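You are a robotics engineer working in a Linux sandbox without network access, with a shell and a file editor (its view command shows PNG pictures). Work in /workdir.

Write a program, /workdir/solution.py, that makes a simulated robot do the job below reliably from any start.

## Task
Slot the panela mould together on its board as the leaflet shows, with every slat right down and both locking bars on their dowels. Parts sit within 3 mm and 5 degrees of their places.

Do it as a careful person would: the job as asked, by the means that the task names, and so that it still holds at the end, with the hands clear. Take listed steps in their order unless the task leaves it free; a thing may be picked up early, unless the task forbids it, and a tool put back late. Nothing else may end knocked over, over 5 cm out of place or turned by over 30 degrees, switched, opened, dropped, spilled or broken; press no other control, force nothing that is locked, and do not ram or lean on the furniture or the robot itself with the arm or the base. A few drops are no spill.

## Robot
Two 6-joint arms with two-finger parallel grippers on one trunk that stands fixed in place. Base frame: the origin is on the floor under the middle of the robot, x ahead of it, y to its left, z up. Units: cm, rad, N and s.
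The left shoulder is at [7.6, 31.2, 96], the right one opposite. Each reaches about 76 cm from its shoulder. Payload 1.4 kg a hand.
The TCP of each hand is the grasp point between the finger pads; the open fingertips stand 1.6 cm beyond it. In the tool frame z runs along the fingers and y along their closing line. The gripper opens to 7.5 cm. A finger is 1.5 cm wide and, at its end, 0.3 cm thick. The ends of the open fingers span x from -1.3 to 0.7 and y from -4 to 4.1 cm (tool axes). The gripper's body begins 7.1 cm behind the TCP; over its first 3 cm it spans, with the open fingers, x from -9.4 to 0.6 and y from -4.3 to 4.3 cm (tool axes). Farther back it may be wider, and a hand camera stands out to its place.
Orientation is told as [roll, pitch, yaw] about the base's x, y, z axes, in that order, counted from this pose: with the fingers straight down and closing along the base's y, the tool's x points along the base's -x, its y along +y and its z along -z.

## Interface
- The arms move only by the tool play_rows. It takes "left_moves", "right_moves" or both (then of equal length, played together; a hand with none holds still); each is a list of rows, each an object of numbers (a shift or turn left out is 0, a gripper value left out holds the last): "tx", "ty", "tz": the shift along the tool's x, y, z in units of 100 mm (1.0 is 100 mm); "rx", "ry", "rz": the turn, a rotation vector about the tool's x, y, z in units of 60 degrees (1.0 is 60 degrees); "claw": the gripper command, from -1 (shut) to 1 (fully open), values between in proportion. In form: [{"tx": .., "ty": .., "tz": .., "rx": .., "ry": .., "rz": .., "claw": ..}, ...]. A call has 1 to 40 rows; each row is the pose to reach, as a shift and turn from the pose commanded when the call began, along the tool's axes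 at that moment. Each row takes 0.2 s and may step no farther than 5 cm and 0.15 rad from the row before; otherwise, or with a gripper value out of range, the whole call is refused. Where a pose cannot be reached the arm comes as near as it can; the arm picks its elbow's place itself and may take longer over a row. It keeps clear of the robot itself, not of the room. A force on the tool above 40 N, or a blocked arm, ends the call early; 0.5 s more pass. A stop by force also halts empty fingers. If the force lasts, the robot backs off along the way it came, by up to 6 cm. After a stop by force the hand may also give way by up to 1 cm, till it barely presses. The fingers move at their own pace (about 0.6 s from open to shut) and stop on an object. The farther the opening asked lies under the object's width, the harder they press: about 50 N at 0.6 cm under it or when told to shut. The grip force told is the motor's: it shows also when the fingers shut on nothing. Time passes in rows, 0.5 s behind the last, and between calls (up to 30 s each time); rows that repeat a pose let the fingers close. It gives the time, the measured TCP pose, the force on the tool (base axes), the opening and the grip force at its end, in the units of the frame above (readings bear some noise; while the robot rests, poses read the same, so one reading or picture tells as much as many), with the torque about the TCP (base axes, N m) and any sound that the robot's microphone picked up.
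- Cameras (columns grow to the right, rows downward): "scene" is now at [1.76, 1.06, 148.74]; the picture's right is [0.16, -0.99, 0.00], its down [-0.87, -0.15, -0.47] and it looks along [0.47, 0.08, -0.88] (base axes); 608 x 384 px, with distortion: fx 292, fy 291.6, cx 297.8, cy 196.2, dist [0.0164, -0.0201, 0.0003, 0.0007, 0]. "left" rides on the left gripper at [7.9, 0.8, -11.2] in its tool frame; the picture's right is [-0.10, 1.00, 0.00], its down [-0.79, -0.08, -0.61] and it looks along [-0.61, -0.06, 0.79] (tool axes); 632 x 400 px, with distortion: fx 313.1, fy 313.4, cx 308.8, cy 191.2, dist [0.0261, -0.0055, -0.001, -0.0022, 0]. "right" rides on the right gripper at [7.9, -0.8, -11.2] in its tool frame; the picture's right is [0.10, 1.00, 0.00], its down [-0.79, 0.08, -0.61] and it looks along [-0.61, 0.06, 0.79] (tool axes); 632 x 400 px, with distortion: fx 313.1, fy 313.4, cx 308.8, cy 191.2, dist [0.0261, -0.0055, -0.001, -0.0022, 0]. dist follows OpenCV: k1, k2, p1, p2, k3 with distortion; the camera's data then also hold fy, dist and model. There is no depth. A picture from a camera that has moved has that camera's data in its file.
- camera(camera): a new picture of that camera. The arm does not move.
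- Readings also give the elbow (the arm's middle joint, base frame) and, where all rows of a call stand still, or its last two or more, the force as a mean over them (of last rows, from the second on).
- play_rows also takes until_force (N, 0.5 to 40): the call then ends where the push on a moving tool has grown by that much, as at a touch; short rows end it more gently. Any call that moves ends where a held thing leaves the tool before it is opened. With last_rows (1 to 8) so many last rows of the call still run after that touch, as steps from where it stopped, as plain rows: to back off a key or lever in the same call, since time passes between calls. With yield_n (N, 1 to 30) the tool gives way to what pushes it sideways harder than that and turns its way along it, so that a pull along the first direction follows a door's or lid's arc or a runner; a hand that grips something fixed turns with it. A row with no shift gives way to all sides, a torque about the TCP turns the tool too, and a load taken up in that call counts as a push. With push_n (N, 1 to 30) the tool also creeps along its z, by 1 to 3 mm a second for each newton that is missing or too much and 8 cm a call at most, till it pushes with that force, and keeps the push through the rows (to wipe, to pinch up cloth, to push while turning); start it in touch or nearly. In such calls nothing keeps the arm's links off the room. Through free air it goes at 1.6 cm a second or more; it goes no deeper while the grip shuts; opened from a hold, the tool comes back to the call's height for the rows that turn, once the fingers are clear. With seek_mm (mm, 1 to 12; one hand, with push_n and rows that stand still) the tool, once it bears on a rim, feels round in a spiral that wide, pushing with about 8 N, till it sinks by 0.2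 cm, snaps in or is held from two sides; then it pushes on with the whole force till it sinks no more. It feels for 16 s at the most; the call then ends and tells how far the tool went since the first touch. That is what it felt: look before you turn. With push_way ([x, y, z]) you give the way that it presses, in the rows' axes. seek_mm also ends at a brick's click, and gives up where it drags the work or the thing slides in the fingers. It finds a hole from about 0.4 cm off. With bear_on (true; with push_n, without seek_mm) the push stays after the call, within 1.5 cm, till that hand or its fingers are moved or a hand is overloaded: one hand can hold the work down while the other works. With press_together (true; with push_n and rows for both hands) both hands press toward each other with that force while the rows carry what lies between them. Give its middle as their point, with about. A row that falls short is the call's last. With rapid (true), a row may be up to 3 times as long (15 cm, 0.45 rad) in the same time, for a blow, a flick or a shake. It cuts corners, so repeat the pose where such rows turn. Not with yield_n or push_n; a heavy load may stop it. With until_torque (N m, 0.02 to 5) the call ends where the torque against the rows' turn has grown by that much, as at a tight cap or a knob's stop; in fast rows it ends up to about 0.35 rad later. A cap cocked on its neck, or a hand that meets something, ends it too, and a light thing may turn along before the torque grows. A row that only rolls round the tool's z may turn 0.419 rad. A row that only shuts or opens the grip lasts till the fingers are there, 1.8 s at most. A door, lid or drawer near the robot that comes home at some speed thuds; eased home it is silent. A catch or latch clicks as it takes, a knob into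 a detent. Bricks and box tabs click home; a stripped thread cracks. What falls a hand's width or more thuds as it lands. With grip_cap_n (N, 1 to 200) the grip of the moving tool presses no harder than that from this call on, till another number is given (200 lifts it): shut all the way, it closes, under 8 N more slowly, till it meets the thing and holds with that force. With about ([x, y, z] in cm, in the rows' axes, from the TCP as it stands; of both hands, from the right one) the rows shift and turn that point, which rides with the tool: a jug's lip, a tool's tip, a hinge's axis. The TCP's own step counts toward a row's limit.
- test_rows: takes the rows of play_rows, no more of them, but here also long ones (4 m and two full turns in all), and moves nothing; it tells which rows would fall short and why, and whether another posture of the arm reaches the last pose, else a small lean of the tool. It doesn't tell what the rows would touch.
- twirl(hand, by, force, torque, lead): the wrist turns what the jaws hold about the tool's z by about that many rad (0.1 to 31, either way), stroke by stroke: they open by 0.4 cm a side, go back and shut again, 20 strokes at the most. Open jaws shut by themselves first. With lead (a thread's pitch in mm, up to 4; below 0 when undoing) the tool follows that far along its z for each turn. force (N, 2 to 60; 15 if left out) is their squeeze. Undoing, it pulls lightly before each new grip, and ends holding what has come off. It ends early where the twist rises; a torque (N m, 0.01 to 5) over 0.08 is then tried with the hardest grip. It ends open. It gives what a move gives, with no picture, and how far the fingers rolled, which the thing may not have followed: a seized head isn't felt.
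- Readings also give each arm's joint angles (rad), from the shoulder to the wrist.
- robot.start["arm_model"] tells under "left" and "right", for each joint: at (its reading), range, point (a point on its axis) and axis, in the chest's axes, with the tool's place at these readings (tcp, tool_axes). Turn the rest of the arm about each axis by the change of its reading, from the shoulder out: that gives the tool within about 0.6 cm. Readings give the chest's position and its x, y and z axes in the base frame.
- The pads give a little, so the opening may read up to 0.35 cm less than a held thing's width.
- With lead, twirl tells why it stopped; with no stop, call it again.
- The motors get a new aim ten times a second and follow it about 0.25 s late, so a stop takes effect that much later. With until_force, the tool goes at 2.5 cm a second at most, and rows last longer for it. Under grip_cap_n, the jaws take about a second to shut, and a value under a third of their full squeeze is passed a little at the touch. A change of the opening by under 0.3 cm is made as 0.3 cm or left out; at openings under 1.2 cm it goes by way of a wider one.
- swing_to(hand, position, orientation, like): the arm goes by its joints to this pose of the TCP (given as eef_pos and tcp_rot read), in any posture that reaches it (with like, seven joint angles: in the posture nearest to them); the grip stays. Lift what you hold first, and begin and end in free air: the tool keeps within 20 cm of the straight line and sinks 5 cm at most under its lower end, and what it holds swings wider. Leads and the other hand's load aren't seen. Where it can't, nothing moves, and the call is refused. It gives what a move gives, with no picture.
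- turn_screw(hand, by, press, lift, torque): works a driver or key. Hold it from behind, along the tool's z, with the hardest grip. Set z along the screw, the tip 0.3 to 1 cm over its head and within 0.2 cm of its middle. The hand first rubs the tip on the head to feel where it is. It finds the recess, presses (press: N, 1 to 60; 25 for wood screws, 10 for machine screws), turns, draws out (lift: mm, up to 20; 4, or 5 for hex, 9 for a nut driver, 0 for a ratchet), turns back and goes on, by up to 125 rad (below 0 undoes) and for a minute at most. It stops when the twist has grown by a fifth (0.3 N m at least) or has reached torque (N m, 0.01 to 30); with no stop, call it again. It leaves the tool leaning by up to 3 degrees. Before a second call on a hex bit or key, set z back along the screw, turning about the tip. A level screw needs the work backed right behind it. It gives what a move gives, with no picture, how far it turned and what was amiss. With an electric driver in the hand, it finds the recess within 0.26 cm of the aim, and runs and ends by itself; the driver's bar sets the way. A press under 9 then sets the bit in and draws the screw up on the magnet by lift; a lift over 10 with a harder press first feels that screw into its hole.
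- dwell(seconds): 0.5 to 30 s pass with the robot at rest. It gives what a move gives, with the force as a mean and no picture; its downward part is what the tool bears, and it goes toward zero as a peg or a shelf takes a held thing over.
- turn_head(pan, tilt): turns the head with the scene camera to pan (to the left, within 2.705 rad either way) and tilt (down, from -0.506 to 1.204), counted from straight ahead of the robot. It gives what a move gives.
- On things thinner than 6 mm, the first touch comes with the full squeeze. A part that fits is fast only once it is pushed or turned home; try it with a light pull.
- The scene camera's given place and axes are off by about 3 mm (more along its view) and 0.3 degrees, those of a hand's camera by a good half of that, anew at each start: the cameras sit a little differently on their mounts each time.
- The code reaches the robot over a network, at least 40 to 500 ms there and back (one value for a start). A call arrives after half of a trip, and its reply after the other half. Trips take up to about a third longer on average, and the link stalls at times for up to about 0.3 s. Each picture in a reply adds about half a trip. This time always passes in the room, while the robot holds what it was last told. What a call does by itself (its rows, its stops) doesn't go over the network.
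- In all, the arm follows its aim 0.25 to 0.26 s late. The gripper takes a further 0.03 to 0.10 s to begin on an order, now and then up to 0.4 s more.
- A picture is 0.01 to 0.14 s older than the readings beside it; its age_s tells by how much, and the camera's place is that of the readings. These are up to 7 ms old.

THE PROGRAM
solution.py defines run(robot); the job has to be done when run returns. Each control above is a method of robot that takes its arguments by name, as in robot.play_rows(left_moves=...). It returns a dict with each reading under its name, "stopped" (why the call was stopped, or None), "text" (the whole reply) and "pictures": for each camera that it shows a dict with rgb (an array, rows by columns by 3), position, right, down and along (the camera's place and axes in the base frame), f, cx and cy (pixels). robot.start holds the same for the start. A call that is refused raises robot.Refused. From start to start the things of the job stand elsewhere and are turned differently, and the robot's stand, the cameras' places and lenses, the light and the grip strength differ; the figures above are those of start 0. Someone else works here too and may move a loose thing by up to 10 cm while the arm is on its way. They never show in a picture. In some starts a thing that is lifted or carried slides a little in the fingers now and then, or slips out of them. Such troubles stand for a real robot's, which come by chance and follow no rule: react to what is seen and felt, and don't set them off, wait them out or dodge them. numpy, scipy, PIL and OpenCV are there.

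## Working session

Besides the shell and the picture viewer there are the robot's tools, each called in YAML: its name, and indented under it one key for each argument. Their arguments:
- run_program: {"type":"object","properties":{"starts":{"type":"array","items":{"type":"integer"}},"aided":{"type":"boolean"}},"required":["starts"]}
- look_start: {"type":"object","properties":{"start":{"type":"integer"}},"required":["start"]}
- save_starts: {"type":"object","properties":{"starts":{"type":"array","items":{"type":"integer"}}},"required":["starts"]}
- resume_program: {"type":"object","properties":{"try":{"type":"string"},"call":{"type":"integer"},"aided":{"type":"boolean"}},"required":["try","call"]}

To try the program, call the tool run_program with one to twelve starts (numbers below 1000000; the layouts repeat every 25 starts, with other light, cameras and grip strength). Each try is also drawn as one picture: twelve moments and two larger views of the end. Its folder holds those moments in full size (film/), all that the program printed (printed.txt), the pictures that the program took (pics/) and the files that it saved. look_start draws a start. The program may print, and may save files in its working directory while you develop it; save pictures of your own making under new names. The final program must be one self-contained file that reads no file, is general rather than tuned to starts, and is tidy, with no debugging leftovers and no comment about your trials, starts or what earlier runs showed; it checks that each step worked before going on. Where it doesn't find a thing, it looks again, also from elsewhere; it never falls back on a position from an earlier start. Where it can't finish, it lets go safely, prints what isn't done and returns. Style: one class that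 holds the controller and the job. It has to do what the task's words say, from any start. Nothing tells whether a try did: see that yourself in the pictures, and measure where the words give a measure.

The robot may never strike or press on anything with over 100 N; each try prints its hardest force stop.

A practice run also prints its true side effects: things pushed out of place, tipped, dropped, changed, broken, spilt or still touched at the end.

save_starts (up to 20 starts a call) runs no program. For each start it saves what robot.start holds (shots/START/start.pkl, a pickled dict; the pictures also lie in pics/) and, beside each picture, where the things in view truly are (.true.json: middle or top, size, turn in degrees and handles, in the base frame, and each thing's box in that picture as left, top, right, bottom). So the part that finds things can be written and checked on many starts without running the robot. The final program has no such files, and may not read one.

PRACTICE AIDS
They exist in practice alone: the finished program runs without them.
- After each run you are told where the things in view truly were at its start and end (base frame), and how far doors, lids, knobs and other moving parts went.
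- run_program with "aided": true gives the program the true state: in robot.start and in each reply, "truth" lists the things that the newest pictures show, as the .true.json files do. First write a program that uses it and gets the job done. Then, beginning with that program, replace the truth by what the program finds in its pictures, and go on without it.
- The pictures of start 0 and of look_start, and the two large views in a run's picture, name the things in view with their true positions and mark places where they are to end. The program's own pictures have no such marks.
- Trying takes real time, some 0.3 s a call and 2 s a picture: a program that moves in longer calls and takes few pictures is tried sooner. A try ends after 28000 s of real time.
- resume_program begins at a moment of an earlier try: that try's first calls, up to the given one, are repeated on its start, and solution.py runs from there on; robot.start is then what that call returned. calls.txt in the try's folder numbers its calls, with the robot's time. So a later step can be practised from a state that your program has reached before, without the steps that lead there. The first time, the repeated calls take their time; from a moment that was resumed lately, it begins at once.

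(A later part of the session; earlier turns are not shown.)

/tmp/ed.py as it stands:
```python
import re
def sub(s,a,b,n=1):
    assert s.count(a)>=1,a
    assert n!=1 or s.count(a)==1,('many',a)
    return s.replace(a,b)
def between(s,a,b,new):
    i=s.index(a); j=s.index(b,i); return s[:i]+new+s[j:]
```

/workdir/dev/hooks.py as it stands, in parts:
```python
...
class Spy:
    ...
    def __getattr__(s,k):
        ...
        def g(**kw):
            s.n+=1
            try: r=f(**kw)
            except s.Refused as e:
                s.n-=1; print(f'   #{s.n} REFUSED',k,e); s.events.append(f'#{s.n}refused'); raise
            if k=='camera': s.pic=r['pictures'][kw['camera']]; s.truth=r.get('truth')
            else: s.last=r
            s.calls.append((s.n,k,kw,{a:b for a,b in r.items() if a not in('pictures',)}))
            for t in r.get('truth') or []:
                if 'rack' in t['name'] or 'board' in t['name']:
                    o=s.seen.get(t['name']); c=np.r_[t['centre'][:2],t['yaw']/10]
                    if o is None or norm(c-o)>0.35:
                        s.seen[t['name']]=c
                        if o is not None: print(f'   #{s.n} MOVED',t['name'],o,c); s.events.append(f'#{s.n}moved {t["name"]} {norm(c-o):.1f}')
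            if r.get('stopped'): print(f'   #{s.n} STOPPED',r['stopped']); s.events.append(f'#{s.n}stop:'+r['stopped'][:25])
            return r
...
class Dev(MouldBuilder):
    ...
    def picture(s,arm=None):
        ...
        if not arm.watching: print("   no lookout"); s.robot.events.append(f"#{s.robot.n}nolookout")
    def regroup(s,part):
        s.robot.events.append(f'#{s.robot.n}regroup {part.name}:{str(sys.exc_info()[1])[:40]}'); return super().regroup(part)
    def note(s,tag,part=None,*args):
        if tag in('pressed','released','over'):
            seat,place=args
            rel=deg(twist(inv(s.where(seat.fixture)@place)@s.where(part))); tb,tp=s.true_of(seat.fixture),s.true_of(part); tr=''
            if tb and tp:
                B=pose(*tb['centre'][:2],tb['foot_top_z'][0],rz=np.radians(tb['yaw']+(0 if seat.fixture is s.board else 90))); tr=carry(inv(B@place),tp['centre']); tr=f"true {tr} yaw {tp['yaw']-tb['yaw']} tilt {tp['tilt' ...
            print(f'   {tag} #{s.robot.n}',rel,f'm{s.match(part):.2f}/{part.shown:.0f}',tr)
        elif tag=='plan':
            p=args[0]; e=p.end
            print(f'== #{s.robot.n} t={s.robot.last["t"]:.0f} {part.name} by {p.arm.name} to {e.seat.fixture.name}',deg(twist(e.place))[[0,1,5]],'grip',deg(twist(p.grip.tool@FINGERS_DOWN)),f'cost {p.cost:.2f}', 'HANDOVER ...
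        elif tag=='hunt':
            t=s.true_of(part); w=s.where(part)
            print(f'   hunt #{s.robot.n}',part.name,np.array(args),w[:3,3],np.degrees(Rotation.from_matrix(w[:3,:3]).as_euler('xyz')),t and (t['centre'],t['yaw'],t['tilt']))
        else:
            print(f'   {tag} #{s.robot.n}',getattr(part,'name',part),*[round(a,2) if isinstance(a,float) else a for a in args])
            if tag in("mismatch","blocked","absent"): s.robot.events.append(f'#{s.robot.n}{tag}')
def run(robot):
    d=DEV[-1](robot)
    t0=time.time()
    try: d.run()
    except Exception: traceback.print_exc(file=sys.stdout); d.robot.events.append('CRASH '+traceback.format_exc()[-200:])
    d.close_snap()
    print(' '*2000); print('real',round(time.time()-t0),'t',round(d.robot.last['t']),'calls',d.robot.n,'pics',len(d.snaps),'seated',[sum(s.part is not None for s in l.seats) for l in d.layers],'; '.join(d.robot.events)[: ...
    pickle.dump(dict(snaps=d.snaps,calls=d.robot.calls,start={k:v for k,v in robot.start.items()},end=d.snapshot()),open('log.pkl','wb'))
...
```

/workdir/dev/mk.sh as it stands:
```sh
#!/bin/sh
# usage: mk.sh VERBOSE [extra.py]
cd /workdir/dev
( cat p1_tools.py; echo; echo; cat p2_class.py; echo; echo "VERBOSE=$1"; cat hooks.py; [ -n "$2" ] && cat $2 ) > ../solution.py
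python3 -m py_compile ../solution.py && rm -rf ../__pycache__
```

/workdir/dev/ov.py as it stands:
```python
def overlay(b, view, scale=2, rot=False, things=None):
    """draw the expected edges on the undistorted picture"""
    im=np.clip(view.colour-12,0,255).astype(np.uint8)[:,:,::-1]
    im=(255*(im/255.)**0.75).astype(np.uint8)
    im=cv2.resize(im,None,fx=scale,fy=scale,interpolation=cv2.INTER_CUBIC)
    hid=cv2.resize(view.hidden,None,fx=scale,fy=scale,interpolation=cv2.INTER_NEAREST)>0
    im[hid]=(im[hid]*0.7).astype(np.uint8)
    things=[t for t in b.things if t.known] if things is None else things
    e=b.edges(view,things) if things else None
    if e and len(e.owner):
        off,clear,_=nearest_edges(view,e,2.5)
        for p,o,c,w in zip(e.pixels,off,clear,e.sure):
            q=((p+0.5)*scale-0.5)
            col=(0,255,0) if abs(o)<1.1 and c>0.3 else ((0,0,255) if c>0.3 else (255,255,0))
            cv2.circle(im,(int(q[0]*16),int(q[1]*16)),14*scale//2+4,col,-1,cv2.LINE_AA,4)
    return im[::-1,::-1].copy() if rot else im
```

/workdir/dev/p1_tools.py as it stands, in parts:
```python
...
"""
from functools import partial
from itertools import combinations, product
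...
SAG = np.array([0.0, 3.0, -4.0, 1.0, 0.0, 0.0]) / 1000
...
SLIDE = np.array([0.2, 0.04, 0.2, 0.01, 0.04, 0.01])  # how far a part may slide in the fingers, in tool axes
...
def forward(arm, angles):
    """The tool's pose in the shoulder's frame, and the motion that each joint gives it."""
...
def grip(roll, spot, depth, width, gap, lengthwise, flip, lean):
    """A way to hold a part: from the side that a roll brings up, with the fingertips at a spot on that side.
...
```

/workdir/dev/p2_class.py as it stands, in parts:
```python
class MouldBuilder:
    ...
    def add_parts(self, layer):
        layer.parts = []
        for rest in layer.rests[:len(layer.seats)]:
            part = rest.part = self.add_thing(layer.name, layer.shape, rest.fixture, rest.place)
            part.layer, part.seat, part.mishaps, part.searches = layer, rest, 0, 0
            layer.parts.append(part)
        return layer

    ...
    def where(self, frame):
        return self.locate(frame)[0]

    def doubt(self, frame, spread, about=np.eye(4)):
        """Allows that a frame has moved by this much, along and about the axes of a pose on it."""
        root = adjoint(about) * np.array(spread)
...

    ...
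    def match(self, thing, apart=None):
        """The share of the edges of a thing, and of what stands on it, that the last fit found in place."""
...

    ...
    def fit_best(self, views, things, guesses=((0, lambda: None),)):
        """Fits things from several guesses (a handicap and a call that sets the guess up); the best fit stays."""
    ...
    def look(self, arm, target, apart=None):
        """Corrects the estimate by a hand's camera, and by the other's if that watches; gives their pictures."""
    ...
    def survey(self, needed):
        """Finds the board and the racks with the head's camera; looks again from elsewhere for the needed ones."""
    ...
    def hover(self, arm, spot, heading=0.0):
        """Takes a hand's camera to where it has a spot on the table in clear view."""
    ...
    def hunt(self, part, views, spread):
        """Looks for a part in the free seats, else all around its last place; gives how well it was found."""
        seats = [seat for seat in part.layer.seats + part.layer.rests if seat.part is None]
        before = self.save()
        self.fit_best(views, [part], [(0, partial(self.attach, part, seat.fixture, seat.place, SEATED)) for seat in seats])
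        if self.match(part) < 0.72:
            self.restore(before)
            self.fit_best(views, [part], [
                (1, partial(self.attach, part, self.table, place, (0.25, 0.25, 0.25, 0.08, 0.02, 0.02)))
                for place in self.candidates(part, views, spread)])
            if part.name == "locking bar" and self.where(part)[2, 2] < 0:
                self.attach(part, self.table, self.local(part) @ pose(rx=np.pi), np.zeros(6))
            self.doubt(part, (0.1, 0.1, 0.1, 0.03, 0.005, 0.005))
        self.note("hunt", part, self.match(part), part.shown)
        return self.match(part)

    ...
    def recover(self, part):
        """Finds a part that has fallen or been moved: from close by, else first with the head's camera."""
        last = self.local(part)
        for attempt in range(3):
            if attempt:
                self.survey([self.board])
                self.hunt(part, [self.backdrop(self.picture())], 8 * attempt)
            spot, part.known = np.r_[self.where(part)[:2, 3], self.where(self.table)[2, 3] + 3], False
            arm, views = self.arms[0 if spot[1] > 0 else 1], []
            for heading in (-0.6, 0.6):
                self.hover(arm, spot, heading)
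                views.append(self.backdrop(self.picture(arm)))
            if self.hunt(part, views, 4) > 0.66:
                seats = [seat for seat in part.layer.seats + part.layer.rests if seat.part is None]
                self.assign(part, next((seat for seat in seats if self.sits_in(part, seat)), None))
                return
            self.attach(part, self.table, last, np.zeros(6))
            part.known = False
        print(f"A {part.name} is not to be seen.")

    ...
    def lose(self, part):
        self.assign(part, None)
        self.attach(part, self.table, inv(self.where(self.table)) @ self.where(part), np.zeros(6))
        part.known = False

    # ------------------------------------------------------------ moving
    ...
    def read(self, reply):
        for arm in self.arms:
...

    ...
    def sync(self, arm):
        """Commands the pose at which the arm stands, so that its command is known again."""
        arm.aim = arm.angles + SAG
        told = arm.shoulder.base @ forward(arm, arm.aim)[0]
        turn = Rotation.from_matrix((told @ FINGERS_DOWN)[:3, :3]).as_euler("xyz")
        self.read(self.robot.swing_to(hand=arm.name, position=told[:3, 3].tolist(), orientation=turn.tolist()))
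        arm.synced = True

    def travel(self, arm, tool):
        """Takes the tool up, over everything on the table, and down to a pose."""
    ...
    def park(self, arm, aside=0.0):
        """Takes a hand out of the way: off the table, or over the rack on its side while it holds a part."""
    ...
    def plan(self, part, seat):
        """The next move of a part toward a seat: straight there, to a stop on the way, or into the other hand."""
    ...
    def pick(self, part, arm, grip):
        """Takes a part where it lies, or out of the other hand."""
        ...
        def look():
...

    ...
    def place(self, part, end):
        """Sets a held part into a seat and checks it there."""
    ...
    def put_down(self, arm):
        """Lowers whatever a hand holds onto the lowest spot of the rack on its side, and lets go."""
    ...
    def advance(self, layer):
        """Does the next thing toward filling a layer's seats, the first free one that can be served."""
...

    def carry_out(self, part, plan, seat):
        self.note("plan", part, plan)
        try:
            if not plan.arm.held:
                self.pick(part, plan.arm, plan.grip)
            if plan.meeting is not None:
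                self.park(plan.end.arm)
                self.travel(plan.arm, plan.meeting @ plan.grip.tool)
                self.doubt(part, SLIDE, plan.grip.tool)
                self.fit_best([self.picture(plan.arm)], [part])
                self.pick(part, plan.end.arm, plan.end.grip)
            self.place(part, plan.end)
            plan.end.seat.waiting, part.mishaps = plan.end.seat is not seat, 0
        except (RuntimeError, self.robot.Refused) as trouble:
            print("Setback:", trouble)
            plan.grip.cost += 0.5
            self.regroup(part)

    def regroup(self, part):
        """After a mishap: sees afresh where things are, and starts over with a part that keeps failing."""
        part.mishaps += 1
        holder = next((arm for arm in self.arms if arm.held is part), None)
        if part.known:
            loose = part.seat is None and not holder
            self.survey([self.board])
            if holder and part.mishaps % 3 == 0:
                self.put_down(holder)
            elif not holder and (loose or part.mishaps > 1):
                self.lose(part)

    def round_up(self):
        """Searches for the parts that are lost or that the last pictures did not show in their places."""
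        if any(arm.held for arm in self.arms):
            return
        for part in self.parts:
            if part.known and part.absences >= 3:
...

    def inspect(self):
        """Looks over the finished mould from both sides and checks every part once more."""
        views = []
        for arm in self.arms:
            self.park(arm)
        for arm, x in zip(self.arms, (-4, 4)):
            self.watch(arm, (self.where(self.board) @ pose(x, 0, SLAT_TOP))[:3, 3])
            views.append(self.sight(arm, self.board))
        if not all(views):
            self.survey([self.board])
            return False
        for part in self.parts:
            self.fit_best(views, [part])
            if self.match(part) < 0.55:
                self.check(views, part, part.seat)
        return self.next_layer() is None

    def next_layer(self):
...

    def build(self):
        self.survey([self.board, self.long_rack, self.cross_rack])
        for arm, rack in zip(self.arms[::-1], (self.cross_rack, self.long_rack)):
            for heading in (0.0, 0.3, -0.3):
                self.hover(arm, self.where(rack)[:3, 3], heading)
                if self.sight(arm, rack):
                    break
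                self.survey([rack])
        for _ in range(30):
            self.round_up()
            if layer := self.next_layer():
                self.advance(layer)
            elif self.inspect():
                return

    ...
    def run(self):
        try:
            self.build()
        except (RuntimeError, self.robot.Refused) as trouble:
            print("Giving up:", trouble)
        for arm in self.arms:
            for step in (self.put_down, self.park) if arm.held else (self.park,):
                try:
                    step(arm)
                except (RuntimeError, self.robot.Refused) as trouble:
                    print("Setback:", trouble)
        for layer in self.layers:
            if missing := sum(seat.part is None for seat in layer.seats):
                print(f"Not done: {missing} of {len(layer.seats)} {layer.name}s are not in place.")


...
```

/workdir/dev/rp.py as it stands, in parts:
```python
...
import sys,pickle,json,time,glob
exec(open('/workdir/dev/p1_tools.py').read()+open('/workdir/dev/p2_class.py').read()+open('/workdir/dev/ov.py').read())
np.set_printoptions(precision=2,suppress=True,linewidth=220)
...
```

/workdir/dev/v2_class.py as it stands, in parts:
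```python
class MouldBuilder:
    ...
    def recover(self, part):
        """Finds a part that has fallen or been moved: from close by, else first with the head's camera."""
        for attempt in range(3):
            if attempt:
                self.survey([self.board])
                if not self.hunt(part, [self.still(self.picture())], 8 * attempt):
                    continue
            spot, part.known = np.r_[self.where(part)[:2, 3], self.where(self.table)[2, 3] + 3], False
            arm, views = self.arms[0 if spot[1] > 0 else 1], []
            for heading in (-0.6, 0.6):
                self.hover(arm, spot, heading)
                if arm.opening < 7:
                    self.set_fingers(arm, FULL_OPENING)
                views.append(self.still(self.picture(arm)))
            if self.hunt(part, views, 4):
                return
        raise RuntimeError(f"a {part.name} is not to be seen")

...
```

run_program:
  starts: [1,2,5,7]
  aided: true

```text
start 1: the program ran to its end; ended at 760 s after 507 calls; force stops 0; side effects: none; picture: runs/008_start1/film.png
truly, at the start (base frame, cm): mould board middle [50.3, 7.7, 78.4], turned -80.0 degrees; long slat middle [56.1, 40.3, 77.3], turned -4.0 degrees; long slat middle [55.8, 35.8, 77.3], turned -4.0 degrees; long slat middle [55.5, 31.3, 77.3], turned -4.0 degrees; cross slat middle [50.3, -15.6, 77.3], turned -2.0 degrees; cross slat middle [50.2, -20.1, 77.3], turned -2.0 degrees; cross slat middle [50.1, -24.6, 77.3], turned -2.0 degrees; cross slat middle [50.0, -29.1, 77.3], turned -2.0 degrees; cross slat middle [49.8, -33.6, 77.3], turned -2.0 degrees; locking bar middle [56.6, 49.3, 76.8], turned -4.0 degrees; locking bar middle [56.4, 44.8, 76.8], turned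 -4.0 degrees; cross slat rack middle [50.1, -24.6, 75.4], turned -92.0 degrees; long slat rack middle [56.1, 40.3, 75.4], turned -94.0 degrees
truly, at the end (base frame, cm): mould board middle [50.3, 7.7, 78.4], turned -80.0 degrees; long slat middle [56.4, 8.8, 78.3], turned -80.0 degrees; long slat middle [50.3, 7.8, 78.3], turned -80.0 degrees; long slat middle [44.2, 6.7, 78.3], turned -80.0 degrees; cross slat middle [48.4, 18.3, 78.3], turned 10.0 degrees; cross slat middle [49.4, 13.0, 78.3], turned 10.0 degrees; cross slat middle [50.3, 7.7, 78.3], turned 10.0 degrees; cross slat middle [51.3, 2.4, 78.3], turned 10.0 degrees; cross slat middle [52.3, -2.8, 78.3], turned 10.0 degrees; locking bar middle [48.1, 20.6, 81.0], turned 10.0 degrees; locking bar middle [52.7, -5.2, 81.0], turned 10.0 degrees; long slat rack middle [56.1, 40.3, 75.4], turned -94.0 degrees; cross slat rack middle [50.1, -24.6, 75.4], turned -92.0 degrees
.83/17 lb0.75/21 lb0.86/29 cpu0.5
  [128] #505 t=747 r sight<inspect lr0.82/40 bb0.85/73 ls0.91/66 ls0.93/62 ls0.90/63 cs0.78/25 cs0.83/48 cs0.81/42 cs0.88/44 cs0.82/31 lb0.88/57 lb0.87/48 cpu1.4
                                                                                                                                                                                                                                                                                                                                                                                                                                                                                                                                                                                                                                                                                                                                                                                                                                                                                                                                                                                                                                                                                                                                                                                                                                                                                                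                                                                                                                                                                                                                                                                                                                                                                                                                                                                                                                                                                                                                                                                                                                                                                                
real 1270 t 760 calls 507 pics 129 seated [3, 5, 2] #182stop:stopped in row 7 (right h; #182regroup cross slat:a cross slat slipped out of the fingers; #220blocked; #262blocked; #318stop:stopped in row 9 (right h; #318regroup cross slat:a cross slat slipped out of the fingers; #391blocked; #452blocked

start 2: the program ran to its end; ended at 741 s after 502 calls; force stops 0; side effects: none; picture: runs/008_start2/film.png
truly, at the start (base frame, cm): mould board middle [53.0, 8.3, 78.4], turned -90.0 degrees; long slat middle [52.5, 38.9, 77.3], turned 5.0 degrees; long slat middle [52.8, 34.4, 77.3], turned 5.0 degrees; long slat middle [53.2, 29.9, 77.3], turned 5.0 degrees; cross slat middle [52.8, -14.3, 77.3], turned -4.0 degrees; cross slat middle [52.5, -18.8, 77.3], turned -4.0 degrees; cross slat middle [52.1, -23.3, 77.3], turned -4.0 degrees; cross slat middle [51.8, -27.8, 77.3], turned -4.0 degrees; cross slat middle [51.4, -32.3, 77.3], turned -4.0 degrees; locking bar middle [51.7, 47.8, 76.8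], turned 5.0 degrees; locking bar middle [52.1, 43.3, 76.8], turned 5.0 degrees; long slat rack middle [52.5, 38.9, 75.4], turned -85.0 degrees; cross slat rack middle [52.1, -23.3, 75.4], turned -94.0 degrees
truly, at the end (base frame, cm): mould board middle [53.0, 8.3, 78.4], turned -90.0 degrees; long slat middle [59.2, 8.4, 78.3], turned -90.0 degrees; long slat middle [53.0, 8.3, 78.3], turned -90.0 degrees; long slat middle [46.8, 8.3, 78.3], turned 90.0 degrees; cross slat middle [52.9, 19.1, 78.3], turned 0.0 degrees; cross slat middle [52.9, 13.7, 78.3], turned 0.0 degrees; cross slat middle [53.0, 8.3, 78.3], turned 0.0 degrees; cross slat middle [53.0, 3.0, 78.3], turned 0.0 degrees; cross slat middle [53.1, -2.4, 78.3], turned 1.0 degrees; locking bar middle [52.9, 21.4, 81.0], turned 0.0 degrees; locking bar middle [53.2, -4.8, 81.0], turned 1.0 degrees; long slat rack middle [52.5, 38.8, 75.4], turned -85.0 degrees; cross slat rack middle [52.1, -23.3, 75.4], turned -94.0 degrees
07 r sight<look lr0.86/48 bb0.75/12 ls0.83/29 ls0.86/29 ls0.86/27 cs0.87/24 cs0.86/34 cs0.79/20 lb0.83/46 cpu0.4
  [133] #498 t=724 l sight<inspect cr0.84/32 bb0.83/81 ls0.92/37 ls0.89/27 ls0.83/30 cs0.56/6 cs0.85/28 cs0.75/20 cs0.84/17 cs0.79/17 lb0.81/20 lb0.86/31 cpu0.5
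  [134] #500 t=730 r sight<inspect lr0.89/37 bb0.79/81 ls0.94/73 ls0.90/55 ls0.91/54 cs0.80/24 cs0.83/46 cs0.80/42 cs0.86/45 cs0.77/27 lb0.89/56 lb0.85/50 cpu1.5
                                                                                                                                                                                                                                                                                                                                                                                                                                                                                                                                                                                                                                                                                                                                                                                                                                                                                                                                                                                                                                                                                                                                                                                                                                                                                                                                                                                                                                                                                                                                                                                                                                                                                                                                                                                                                                                                                                                                                                                                                                                                                
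real 1200 t 741 calls 502 pics 135 seated [3, 5, 2] #49blocked

start 5: the program ran to its end; ended at 840 s after 512 calls; force stops 0; side effects: none; picture: runs/008_start5/film.png
truly, at the start (base frame, cm): mould board middle [56.9, 9.2, 78.4], turned -88.0 degrees; long slat middle [54.5, 41.8, 77.3], turned -10.0 degrees; long slat middle [53.7, 37.4, 77.3], turned -10.0 degrees; long slat middle [52.9, 32.9, 77.3], turned -10.0 degrees; cross slat middle [49.7, -16.8, 77.3], turned 11.0 degrees; cross slat middle [50.5, -21.2, 77.3], turned 11.0 degrees; cross slat middle [51.4, -25.6, 77.3], turned 11.0 degrees; cross slat middle [52.3, -30.0, 77.3], turned 11.0 degrees; cross slat middle [53.2, -34.4, 77.3], turned 11.0 degrees; locking bar middle [56.1, 50.7, 76.8], turned -10.0 degrees; locking bar middle [55.3, 46.2, 76.8], turned -10.0 degrees; cross slat rack middle [51.4, -25.6, 75.4], turned -79.0 degrees; long slat rack middle [54.5, 41.8, 75.4], turned -100.0 degrees
truly, at the end (base frame, cm): mould board middle [56.9, 9.2, 78.4], turned -88.0 degrees; long slat middle [63.1, 9.6, 78.3], turned -88.0 degrees; long slat middle [56.8, 9.3, 78.3], turned -88.0 degrees; long slat middle [50.6, 9.0, 78.3], turned -88.0 degrees; cross slat middle [56.4, 20.1, 78.3], turned 2.0 degrees; cross slat middle [56.6, 14.7, 78.3], turned 2.0 degrees; cross slat middle [56.9, 9.3, 78.3], turned 2.0 degrees; cross slat middle [57.1, 3.9, 78.3], turned 2.0 degrees; cross slat middle [57.3, -1.4, 78.3], turned 3.0 degrees; locking bar middle [56.4, 22.3, 81.0], turned 3.0 degrees; locking bar middle [57.4, -3.9, 81.0], turned 3.0 degrees; long slat rack middle [54.5, 41.8, 75.4], turned -100.0 degrees; cross slat rack middle [51.4, -25.6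, 75.4], turned -79.0 degrees
0.89/21 cs0.87/23 cs0.83/33 cs0.70/16 lb0.84/48 cpu0.4
   sync #504 right True [  4.26 -40.54  96.53 -46.23   4.66   6.4 ]
  [135] #508 t=821 l sight<inspect cr0.84/21 bb0.87/75 ls0.89/37 ls0.93/37 ls0.92/32 cs0.28/9 cs0.92/26 cs0.86/20 cs0.88/18 cs0.82/16 lb0.84/22 lb0.86/29 cpu0.6
  [136] #510 t=828 r sight<inspect lr0.86/39 bb0.89/80 ls0.92/69 ls0.94/66 ls0.94/56 cs0.64/24 cs0.93/43 cs0.88/40 cs0.88/42 cs0.81/24 lb0.90/58 lb0.85/47 cpu1.5
                                                                                                                                                                                                                                                                                                                                                                                                                                                                                                                                                                                                                                                                                                                                                                                                                                                                                                                                                                                                                                                                                                                                                                                                                                                                                                                                                                                                                                                                                                                                                                                                                                                                                                                                                                                                                                                                                                                                                                                                    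                                                                            
real 1346 t 840 calls 512 pics 137 seated [3, 5, 2]

start 7: the program ran to its end; ended at 731 s after 522 calls; force stops 0; side effects: none; picture: runs/008_start7/film.png
truly, at the start (base frame, cm): mould board middle [56.4, 7.9, 78.4], turned -90.0 degrees; long slat middle [55.1, 39.0, 77.3], turned -7.0 degrees; long slat middle [54.6, 34.6, 77.3], turned -7.0 degrees; long slat middle [54.1, 30.1, 77.3], turned -7.0 degrees; cross slat middle [53.0, -16.5, 77.3], turned 2.0 degrees; cross slat middle [53.2, -21.0, 77.3], turned 2.0 degrees; cross slat middle [53.4, -25.5, 77.3], turned 2.0 degrees; cross slat middle [53.6, -29.9, 77.3], turned 2.0 degrees; cross slat middle [53.8, -34.4, 77.3], turned 2.0 degrees; locking bar middle [56.2, 48.0, 76.8], turned -7.0 degrees; locking bar middle [55.7, 43.5, 76.8], turned -7.0 degrees; long slat rack middle [55.1, 39.0, 75.4], turned -97.0 degrees; cross slat rack middle [53.4, -25.5, 75.4], turned -88.0 degrees
truly, at the end (base frame, cm): mould board middle [56.4, 7.9, 78.4], turned -90.0 degrees; long slat middle [62.6, 7.9, 78.3], turned -90.0 degrees; long slat middle [56.4, 7.9, 78.3], turned -90.0 degrees; long slat middle [50.2, 7.9, 78.3], turned -90.0 degrees; cross slat middle [56.5, 18.7, 78.3], turned 0.0 degrees; cross slat middle [56.4, 13.3, 78.3], turned 0.0 degrees; cross slat middle [56.4, 7.9, 78.3], turned 0.0 degrees; cross slat middle [56.4, 2.6, 78.3], turned 0.0 degrees; cross slat middle [56.3, -2.8, 78.3], turned 0.0 degrees; locking bar middle [56.5, 21.0, 81.0], turned 0.0 degrees; locking bar middle [56.4, -5.2, 81.0], turned 0.0 degrees; long slat rack middle [55.1, 39.0, 75.4],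 turned -97.0 degrees; cross slat rack middle [53.4, -25.5, 75.4], turned -88.0 degrees
6 r sight<look lr0.86/53 bb0.62/8 ls0.82/34 ls0.83/31 ls0.79/29 cs0.90/27 cs0.87/29 cs0.81/25 lb0.85/48 cpu0.4
  [135] #518 t=713 l sight<inspect cr0.81/20 bb0.87/73 ls0.91/39 ls0.92/39 ls0.93/35 cs0.43/15 cs0.76/25 cs0.88/21 cs0.85/18 cs0.84/16 lb0.80/20 lb0.91/38 cpu0.6
  [136] #520 t=719 r sight<inspect lr0.81/40 bb0.87/82 ls0.92/73 ls0.92/67 ls0.93/63 cs0.67/33 cs0.75/42 cs0.86/41 cs0.89/46 cs0.73/28 lb0.87/57 lb0.89/57 cpu1.4
                                                                                                                                                                                                                                                                                                                                                                                                                                                                                                                                                                                                                                                                                                                                                                                                                                                                                                                                                                                                                                                                                                                                                                                                                                                                                                                                                                                                                                                                                                                                                                                                                                                                                                                                                                                                                                                                                                                                                     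                                                                                                                           
real 1263 t 731 calls 522 pics 137 seated [3, 5, 2] #165blocked
```

```bash
cd /workdir/runs; ls 008_start1; cat > ../dev/stat.py <<'EOF'
import sys,re,glob,numpy as np
np.set_printoptions(precision=2,suppress=True,linewidth=200)
rows={}
for f in sorted(sum((glob.glob(f'/workdir/runs/{r}*/printed.txt') for r in sys.argv[1:]),[])):
    name=None; lines=open(f).read().split('\n')
    for k,l in enumerate(lines):
        if l.startswith('=='): name=l.split()[3]
        m=re.match(r'\s+over #(\d+) \[(.*?)\] m.*true \[\[(.*?)\]\] yaw (\S+) tilt (\d+)',l)
        if m:
            e=np.array(m[2].split(),float); t=np.array(m[3].split(),float); blocked='blocked' in lines[k+1]
            rows.setdefault(name,[]).append(np.r_[e[:2],t[:2],int(m[5]),blocked])
            if blocked: print(f.split('/')[3],name,l[:130].strip(),'|',lines[k+1].strip(),'|',next(x for x in lines[k:] if 'pressed' in x)[11:52])
for n,r in rows.items():
    r=np.array(r); print(n,len(r),'est rms',np.sqrt((r[:,:2]**2).mean(0)),'true rms',np.sqrt((r[:,2:5]**2).mean(0)),'max',np.abs(r[:,2:5]).max(0),'blocked',r[:,5].sum())
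EOF
python3 ../dev/stat.py 008; grep -n 'sight<look' 008_start5/printed.txt | sed -n '30,36p' | cut -c1-150; cd ../dev; python3 rp.py 008_start5 1.0 3 5 6 36 37 122 123
```

```text
calls.txt
film
film.png
log.pkl
pics
printed.txt
solution.py
008_start1 cross over #385 [ 0.14  0.03  2.53 -1.4   3.03 -0.13] m0.77/93 true [[0.15 0.11 2.5 ]] yaw 90.0 tilt 3 | blocked #391 cross slat [2.   1.32] | #395 [ 0.06  0.02  0.02  0.04 -0.15 -0.07
008_start1 locking over #446 [ 0.03 -0.05  2.61  0.73 -0.33 -0.4 ] m0.82/71 true [[0.04 0.1  2.5 ]] yaw 90.0 tilt 1 | blocked #452 locking bar [1.97 1.83] | #455 [ 0.04 -0.1   1.93  0.41  0.33 -0.03
008_start7 cross over #160 [-0.03 -0.05  2.29 -0.61 -0.11 -0.14] m0.91/87 true [[-0.2  0.   2.3]] yaw 90.0 tilt 0 | blocked #165 cross slat [1.59 1.57] | #168 [-0.01  0.    1.55 -0.77  0.24  0.26
long 13 est rms [0.05 0.08] true rms [0.07 0.08 0.39] max [0.1 0.1 1. ] blocked 0.0
cross 26 est rms [0.05 0.04] true rms [0.11 0.08 0.78] max [0.22 0.2  3.  ] blocked 2.0
locking 8 est rms [0.04 0.03] true rms [0.14 0.04 0.71] max [0.24 0.1  1.  ] blocked 1.0
52:  [32] #117 t=191 r sight<look lr0.78/20 bb0.80/85 ls0.92/53 ls0.90/63 ls0.97/141 cpu0.3
53:  [33] #121 t=198 l sight<look lr0.70/44 cr0.66/5 bb0.87/164 ls0.87/56 ls0.89/93 ls0.97/141 cpu0.3
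56:  [34] #122 t=198 r sight<look lr0.91/32 bb0.86/100 ls0.92/53 ls0.91/72 ls0.96/206 cpu6.2
57:  [35] #124 t=211 r sight<look lr0.61/3 cr0.62/50 bb0.83/102 ls0.84/59 ls0.82/38 ls0.90/41 cs0.90/21 cs0.87/40 cs0.95/39 cs0.93/37 cs0.91/20 cpu0.6
58:  [36] #126 t=214 r sight<look cr0.64/59 bb0.86/80 ls0.78/37 ls0.71/30 ls0.85/33 cs0.86/41 cs0.91/47 cs0.94/51 cs0.89/17 cs0.86/12 cpu0.5
60:  [37] #140 t=244 r sight<look lr0.68/5 cr0.66/6 bb0.92/111 ls0.90/79 ls0.89/93 ls0.95/107 cs0.86/41 cpu0.4
61:  [38] #141 t=244 l sight<look cr0.67/8 bb0.88/54 ls0.92/46 ls0.95/58 ls0.93/60 cs0.87/85 cs0.78/7 cs0.63/4 cpu0.4
```

View /workdir/pics/o.png

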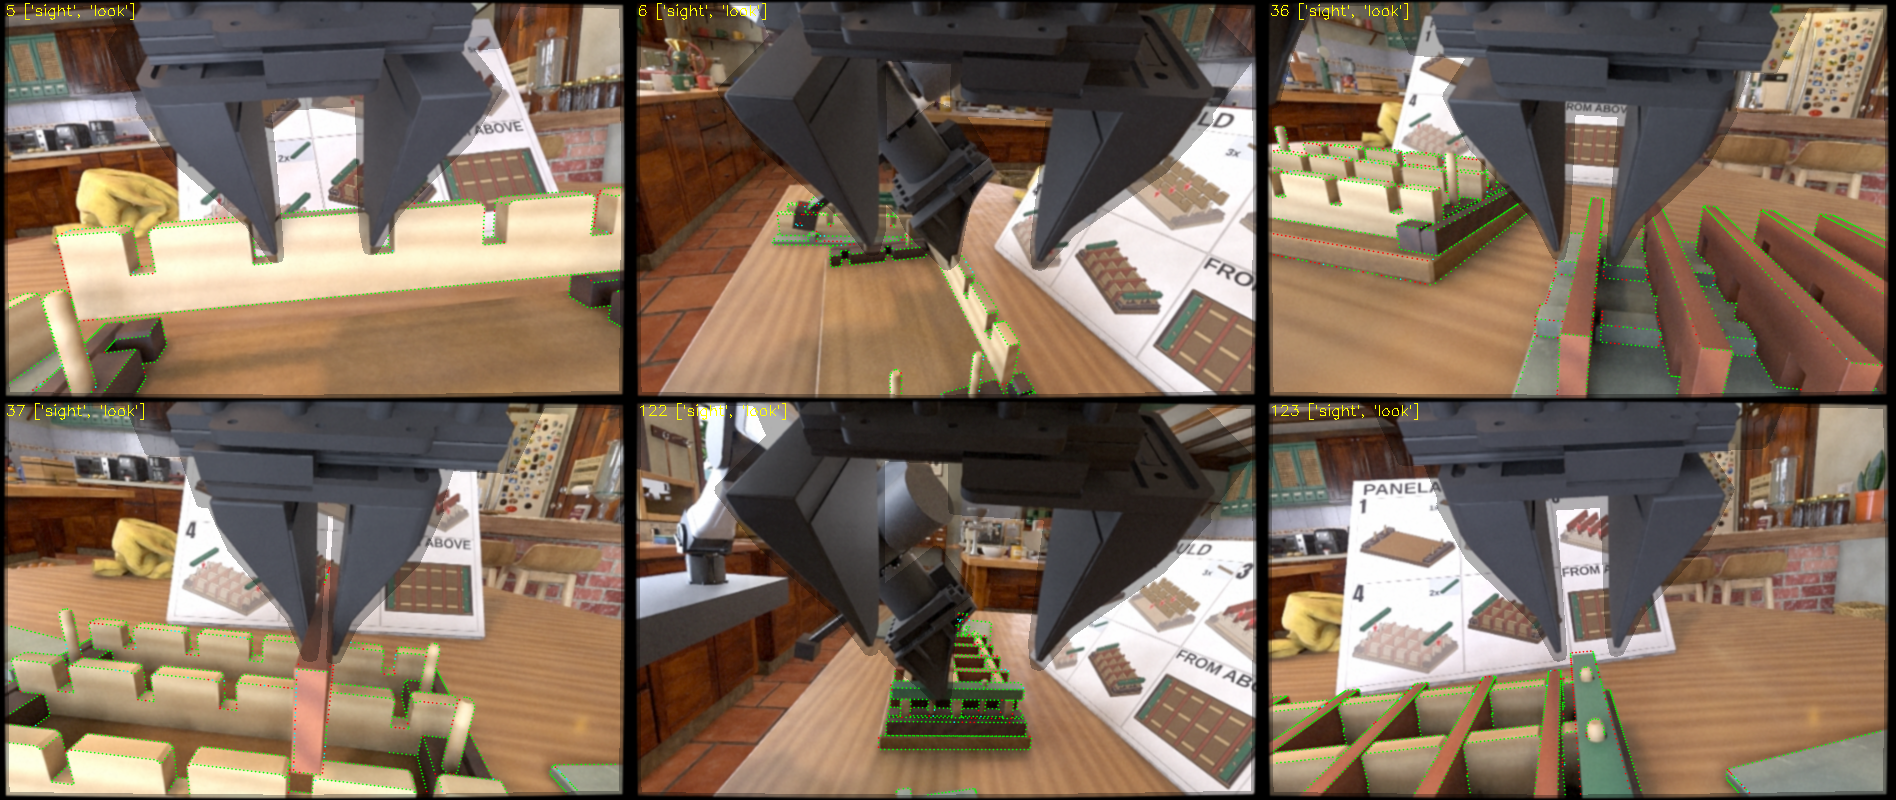

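```bash
cd /workdir/runs; grep -v '^  \[' 008_start7/printed.txt | grep -A6 'blocked #165' | cut -c1-140;  grep -v '^  \[' 008_start1/printed.txt | grep -A7 -B1 'blocked #452\|blocked #220\|blocked #262' | cut -c1-140; grep -v '^  \[' 008_start2/printed.txt | grep -A4 -B1 'blocked #49' | cut -c1-140; grep -h 'hunt' 008*/printed.txt
```

```text
   blocked #165 cross slat [1.59 1.57]
   pressed #168 [-0.01  0.    1.55 -0.77  0.24  0.26] m0.86/74 true [[-0.1  0.1  1.6]] yaw 90.0 tilt 0
   pressed #171 [ 0.07  0.06  1.81 -0.68 -0.11  0.2 ] m0.80/87 true [[0.  0.2 1.8]] yaw 90.0 tilt 0
   over #185 [-0.02 -0.    2.43 -0.2   0.57  0.16] m0.85/88 true [[-0.1  0.1  2.5]] yaw 90.0 tilt 1
   pressed #193 [ 0.04 -0.02  0.05  0.08 -0.5   0.19] m0.85/69 true [[0.  0.1 0.1]] yaw 90.0 tilt 1
   released #198 [ 0.01  0.03 -0.01  0.02 -0.02  0.04] m0.85/50 true [[0.  0.1 0. ]] yaw 90.0 tilt 0
== #198 t=257 cross slat by left to board [-10.8   0.   90. ] grip [ -3.87   0.     1.91   0.   -40.     0.  ] cost 1.35 
   over #218 [-0.04 -0.02  2.36 -0.39  0.07  0.16] m0.73/87 true [[ 0.03 -0.02  2.4 ]] yaw 91.0 tilt 0
   blocked #220 cross slat [1.6  1.57]
   pressed #224 [-0.01  0.04 -0.04 -0.09  0.26  0.14] m0.72/61 true [[-0.05  0.09  0.  ]] yaw 90.0 tilt 0
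   released #229 [-0.01  0.06 -0.02 -0.07  0.03  0.03] m0.76/52 true [[-0.05  0.09  0.  ]] yaw 90.0 tilt 0
== #229 t=356 cross slat by right to board [ 0.  0. 90.] grip [ -3.51   0.     2.07   0.   -25.     0.  ] cost 0.71 
   grip #240 cross slat 0.9 [-0.1  -0.04  0.08]
   over #257 [-0.02 -0.05  2.44 -0.    0.45 -0.22] m0.79/82 true [[0.  0.  2.5]] yaw 90.0 tilt 0
   blocked #262 cross slat [1.76 1.64]
   pressed #266 [ 0.05 -0.07  0.02  0.41 -0.15 -0.12] m0.75/58 true [[0.  0.  0.1]] yaw 90.0 tilt 1
   released #271 [ 0.03 -0.01 -0.01  0.54  0.02 -0.08] m0.77/43 true [[0. 0. 0.]] yaw 90.0 tilt 0
== #271 t=413 cross slat by right to board [ 5.4  0.  90. ] grip [ -2.58   0.     2.1    0.   -20.     0.  ] cost 0.29 
   grip #283 cross slat 0.9 [-0.04  0.02  0.11]
   over #295 [-0.01 -0.02  2.44 -0.37 -0.04  0.05] m0.83/79 true [[-0.03  0.02  2.4 ]] yaw 90.0 tilt 0
   pressed #301 [-0.01  0.01 -0.06 -0.12  0.37 -0.07] m0.77/52 true [[-0.03  0.02  0.  ]] yaw 90.0 tilt 0
   released #306 [-0.01  0.04 -0.01  0.24  0.04 -0.01] m0.82/41 true [[-0.03  0.02  0.  ]] yaw 90.0 tilt 0
--
   over #446 [ 0.03 -0.05  2.61  0.73 -0.33 -0.4 ] m0.82/71 true [[0.04 0.1  2.5 ]] yaw 90.0 tilt 1
   blocked #452 locking bar [1.97 1.83]
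   pressed #455 [ 0.04 -0.1   1.93  0.41  0.33 -0.03] m0.84/66 true [[ 0.11 -0.12  1.9 ]] yaw 90.0 tilt 0
   pressed #458 [ 0.03 -0.03  0.15  0.21  1.32  0.18] m0.86/56 true [[ 0.12 -0.02  0.1 ]] yaw 90.0 tilt 1
   released #463 [-0.04 -0.01  0.01  0.29 -0.01 -0.06] m0.87/55 true [[ 0.12 -0.02  0.  ]] yaw 90.0 tilt 0
== #463 t=673 locking bar by left to board [-13.1   0.   90. ] grip [ -2.28   0.     1.2    0.   -20.     0.  ] cost 0.21 
   grip #473 locking bar 1.73 [-0.02 -0.02 -0.08]
   over #487 [-0.05 -0.03  2.43 -0.35  0.03 -0.05] m0.91/61 true [[ 0.07 -0.01  2.7 ]] yaw 90.0 tilt 0
   pressed #494 [ 0.1   0.   -0.01  0.2  -0.01 -0.3 ] m0.87/54 true [[ 0.07 -0.01  0.  ]] yaw 90.0 tilt 0
   over #44 [ 0.01 -0.03  2.11 -0.47  0.5   0.  ] m0.91/152 true [[0.  0.  2.1]] yaw 0.0 tilt 1
   blocked #49 long slat [1.56 1.43]
   pressed #52 [ 0.11  0.12  1.48 -0.97 -0.37 -0.  ] m0.93/154 true [[0.1 0.1 1.5]] yaw 0.0 tilt 1
   pressed #55 [ 0.02  0.11  1.34 -1.18 -0.68  0.03] m0.93/160 true [[0.  0.1 1.4]] yaw 1.0 tilt 1
   over #73 [ 0.04 -0.01  2.29  0.63  0.17 -0.14] m0.91/148 true [[-0.1 -0.1  2.3]] yaw 1.0 tilt 0
   pressed #81 [ 0.02  0.03 -0.04 -0.04 -0.07 -0.19] m0.91/132 true [[0. 0. 0.]] yaw 0.0 tilt 0
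   hunt #189 cross slat [ 0.86 99.21] [ 49.68 -19.74  77.1 ] [ 0.32 -0.01 -1.15] ([49.9, -20.1, 77.3], -1.0, 0)
   hunt #324 cross slat [ 0.91 97.27] [ 48.91 -33.37  77.34] [ 0.12  0.07 -0.75] ([49.3, -33.7, 77.3], -1.0, 0)
```

```bash
cd /workdir/dev; cat > /tmp/e3.py <<'EOF'
exec(open('/tmp/ed.py').read())
s=open('/workdir/dev/p2_class.py').read()
s=between(s,"    def carry_out(","    def inspect(",'''    def carry_out(self, part, plan, seat):
        """Moves a part as planned; until it is set down, the move counts against the part and the grip."""
        self.note("plan", part, plan)
        part.mishaps, part.suspect = part.mishaps + 1, True
        plan.grip.cost += 0.5
        if not plan.arm.held:
            self.pick(part, plan.arm, plan.grip)
        if plan.meeting is not None:
            self.park(plan.end.arm)
            self.travel(plan.arm, plan.meeting @ plan.grip.tool)
            self.doubt(part, SLIDE, plan.grip.tool)
            self.fit_best([self.picture(plan.arm)], [part])
            self.pick(part, plan.end.arm, plan.end.grip)
        self.place(part, plan.end)
        plan.grip.cost -= 0.5
        part.mishaps, part.suspect, plan.end.seat.waiting = 0, False, plan.end.seat is not seat

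    def round_up(self):
        """Sets down a held part that keeps failing, and searches for the parts whose places are in doubt."""
        for arm in self.arms:
            if arm.held and arm.held.mishaps >= 2:
                arm.held.mishaps = 0
                self.put_down(arm)
        if any(arm.held for arm in self.arms):
            return
        for part in self.parts:
            in_mould = part.seat and part.seat.fixture is self.board
            if part.known and (part.suspect or part.absences >= 3 and not in_mould):
                self.note("absent", part)
                self.lose(part)
        for part in self.parts:
            if not part.known:
                self.recover(part)

''')
s=between(s,"    def build(","    def note(",'''    def explore(self):
        """Finds the board and the racks, and looks at each rack from close by."""
        self.survey([self.board, self.long_rack, self.cross_rack])
        for arm, rack in zip(self.arms[::-1], (self.cross_rack, self.long_rack)):
            self.hover(arm, self.where(rack)[:3, 3])
            self.look(arm, rack)

    def build(self):
        """Goes on, through setbacks, until the mould is finished or nothing helps any more."""
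        explored, setbacks = False, 0
        for _ in range(40):
            try:
                if not explored:
                    self.explore()
                    explored = True
                elif setbacks:
                    self.survey([self.board])
                self.round_up()
                if layer := self.next_layer():
                    self.advance(layer)
                elif self.inspect():
                    return
                setbacks = 0
            except (RuntimeError, self.robot.Refused) as trouble:
                print("Setback:", trouble)
                self.note("setback", trouble)
                setbacks += 1
                if setbacks == 8:
                    return

''')
s=sub(s,'''        try:
            self.build()
        except (RuntimeError, self.robot.Refused) as trouble:
            print("Giving up:", trouble)
''','''        self.build()
''')
s=sub(s,"part.layer, part.seat, part.mishaps, part.searches = layer, rest, 0, 0","part.layer, part.seat, part.mishaps, part.suspect = layer, rest, 0, False")
s=sub(s,'''        print(f"A {part.name} is not to be seen.")''','''        raise RuntimeError(f"a {part.name} is not to be seen")''')
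s=sub(s,'''        np.zeros(6))
        part.known = False

    # ---''','''        np.zeros(6))
        part.known = part.suspect = False

    # ---''') if False else s
s=sub(s,'''self.where(part), np.zeros(6))
        part.known = False
''','''self.where(part), np.zeros(6))
        part.known = part.suspect = False
''')
s=sub(s,'''        arm.aim = arm.angles + SAG
        told = arm.shoulder.base @ forward(arm, arm.aim)[0]
''','''        aim = arm.angles + SAG
        told = arm.shoulder.base @ forward(arm, aim)[0]
''')
s=sub(s,'''        self.read(self.robot.swing_to(hand=arm.name, position=told[:3, 3].tolist(), orientation=turn.tolist()))
        arm.synced = True
''','''        with suppress(self.robot.Refused):
            self.read(self.robot.swing_to(hand=arm.name, position=told[:3, 3].tolist(), orientation=turn.tolist()))
            arm.aim, arm.synced = aim, True
''')
s=sub(s,'''            spot, part.known = np.r_[self.where(part)[:2, 3], self.where(self.table)[2, 3] + 3], False
''','''            spot = np.r_[np.clip(self.where(part)[:2, 3], (40, -50), (66, 55)), self.where(self.table)[2, 3] + 3]
            part.known = False
''')
s=sub(s,'''        if not all(views):
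            self.survey([self.board])
            return False
''','''        if not all(views):
            raise RuntimeError("the board is not where it was")
''')
open('/workdir/dev/p2_class.py','w').write(s)
s=open('/workdir/dev/p1_tools.py').read()
s=sub(s,'from functools','from contextlib import suppress\nfrom functools')
open('/workdir/dev/p1_tools.py','w').write(s)
s=open('/workdir/dev/hooks.py').read()
s=between(s,"    def regroup(","    def note(","")
s=sub(s,"        elif tag=='hunt':","        elif tag=='setback': s.robot.events.append(f'#{s.robot.n}:{str(part)[:45]}')\n        elif tag=='hunt':")
s=sub(s,"if r.get('stopped'): print(f'   #{s.n} STOPPED',r['stopped']); s.events.append(f'#{s.n}stop:'+r['stopped'][:25])","if r.get('stopped'): print(f'   #{s.n} STOPPED',r['stopped'])")
s=sub(s,'''("mismatch","blocked","absent")''','''("mismatch","absent")''')
s=sub(s,"    print(' '*2000); print(","    print(' '*4000); print(")
open('/workdir/dev/hooks.py','w').write(s)
EOF
python3 /tmp/e3.py; ./mk.sh 1; cat /workdir/runs/008_start1/calls.txt | head -3 | cut -c1-200
```

```text
1 0.9 s swing_to
2 1.9 s play_rows
3 3.1 s turn_head
```

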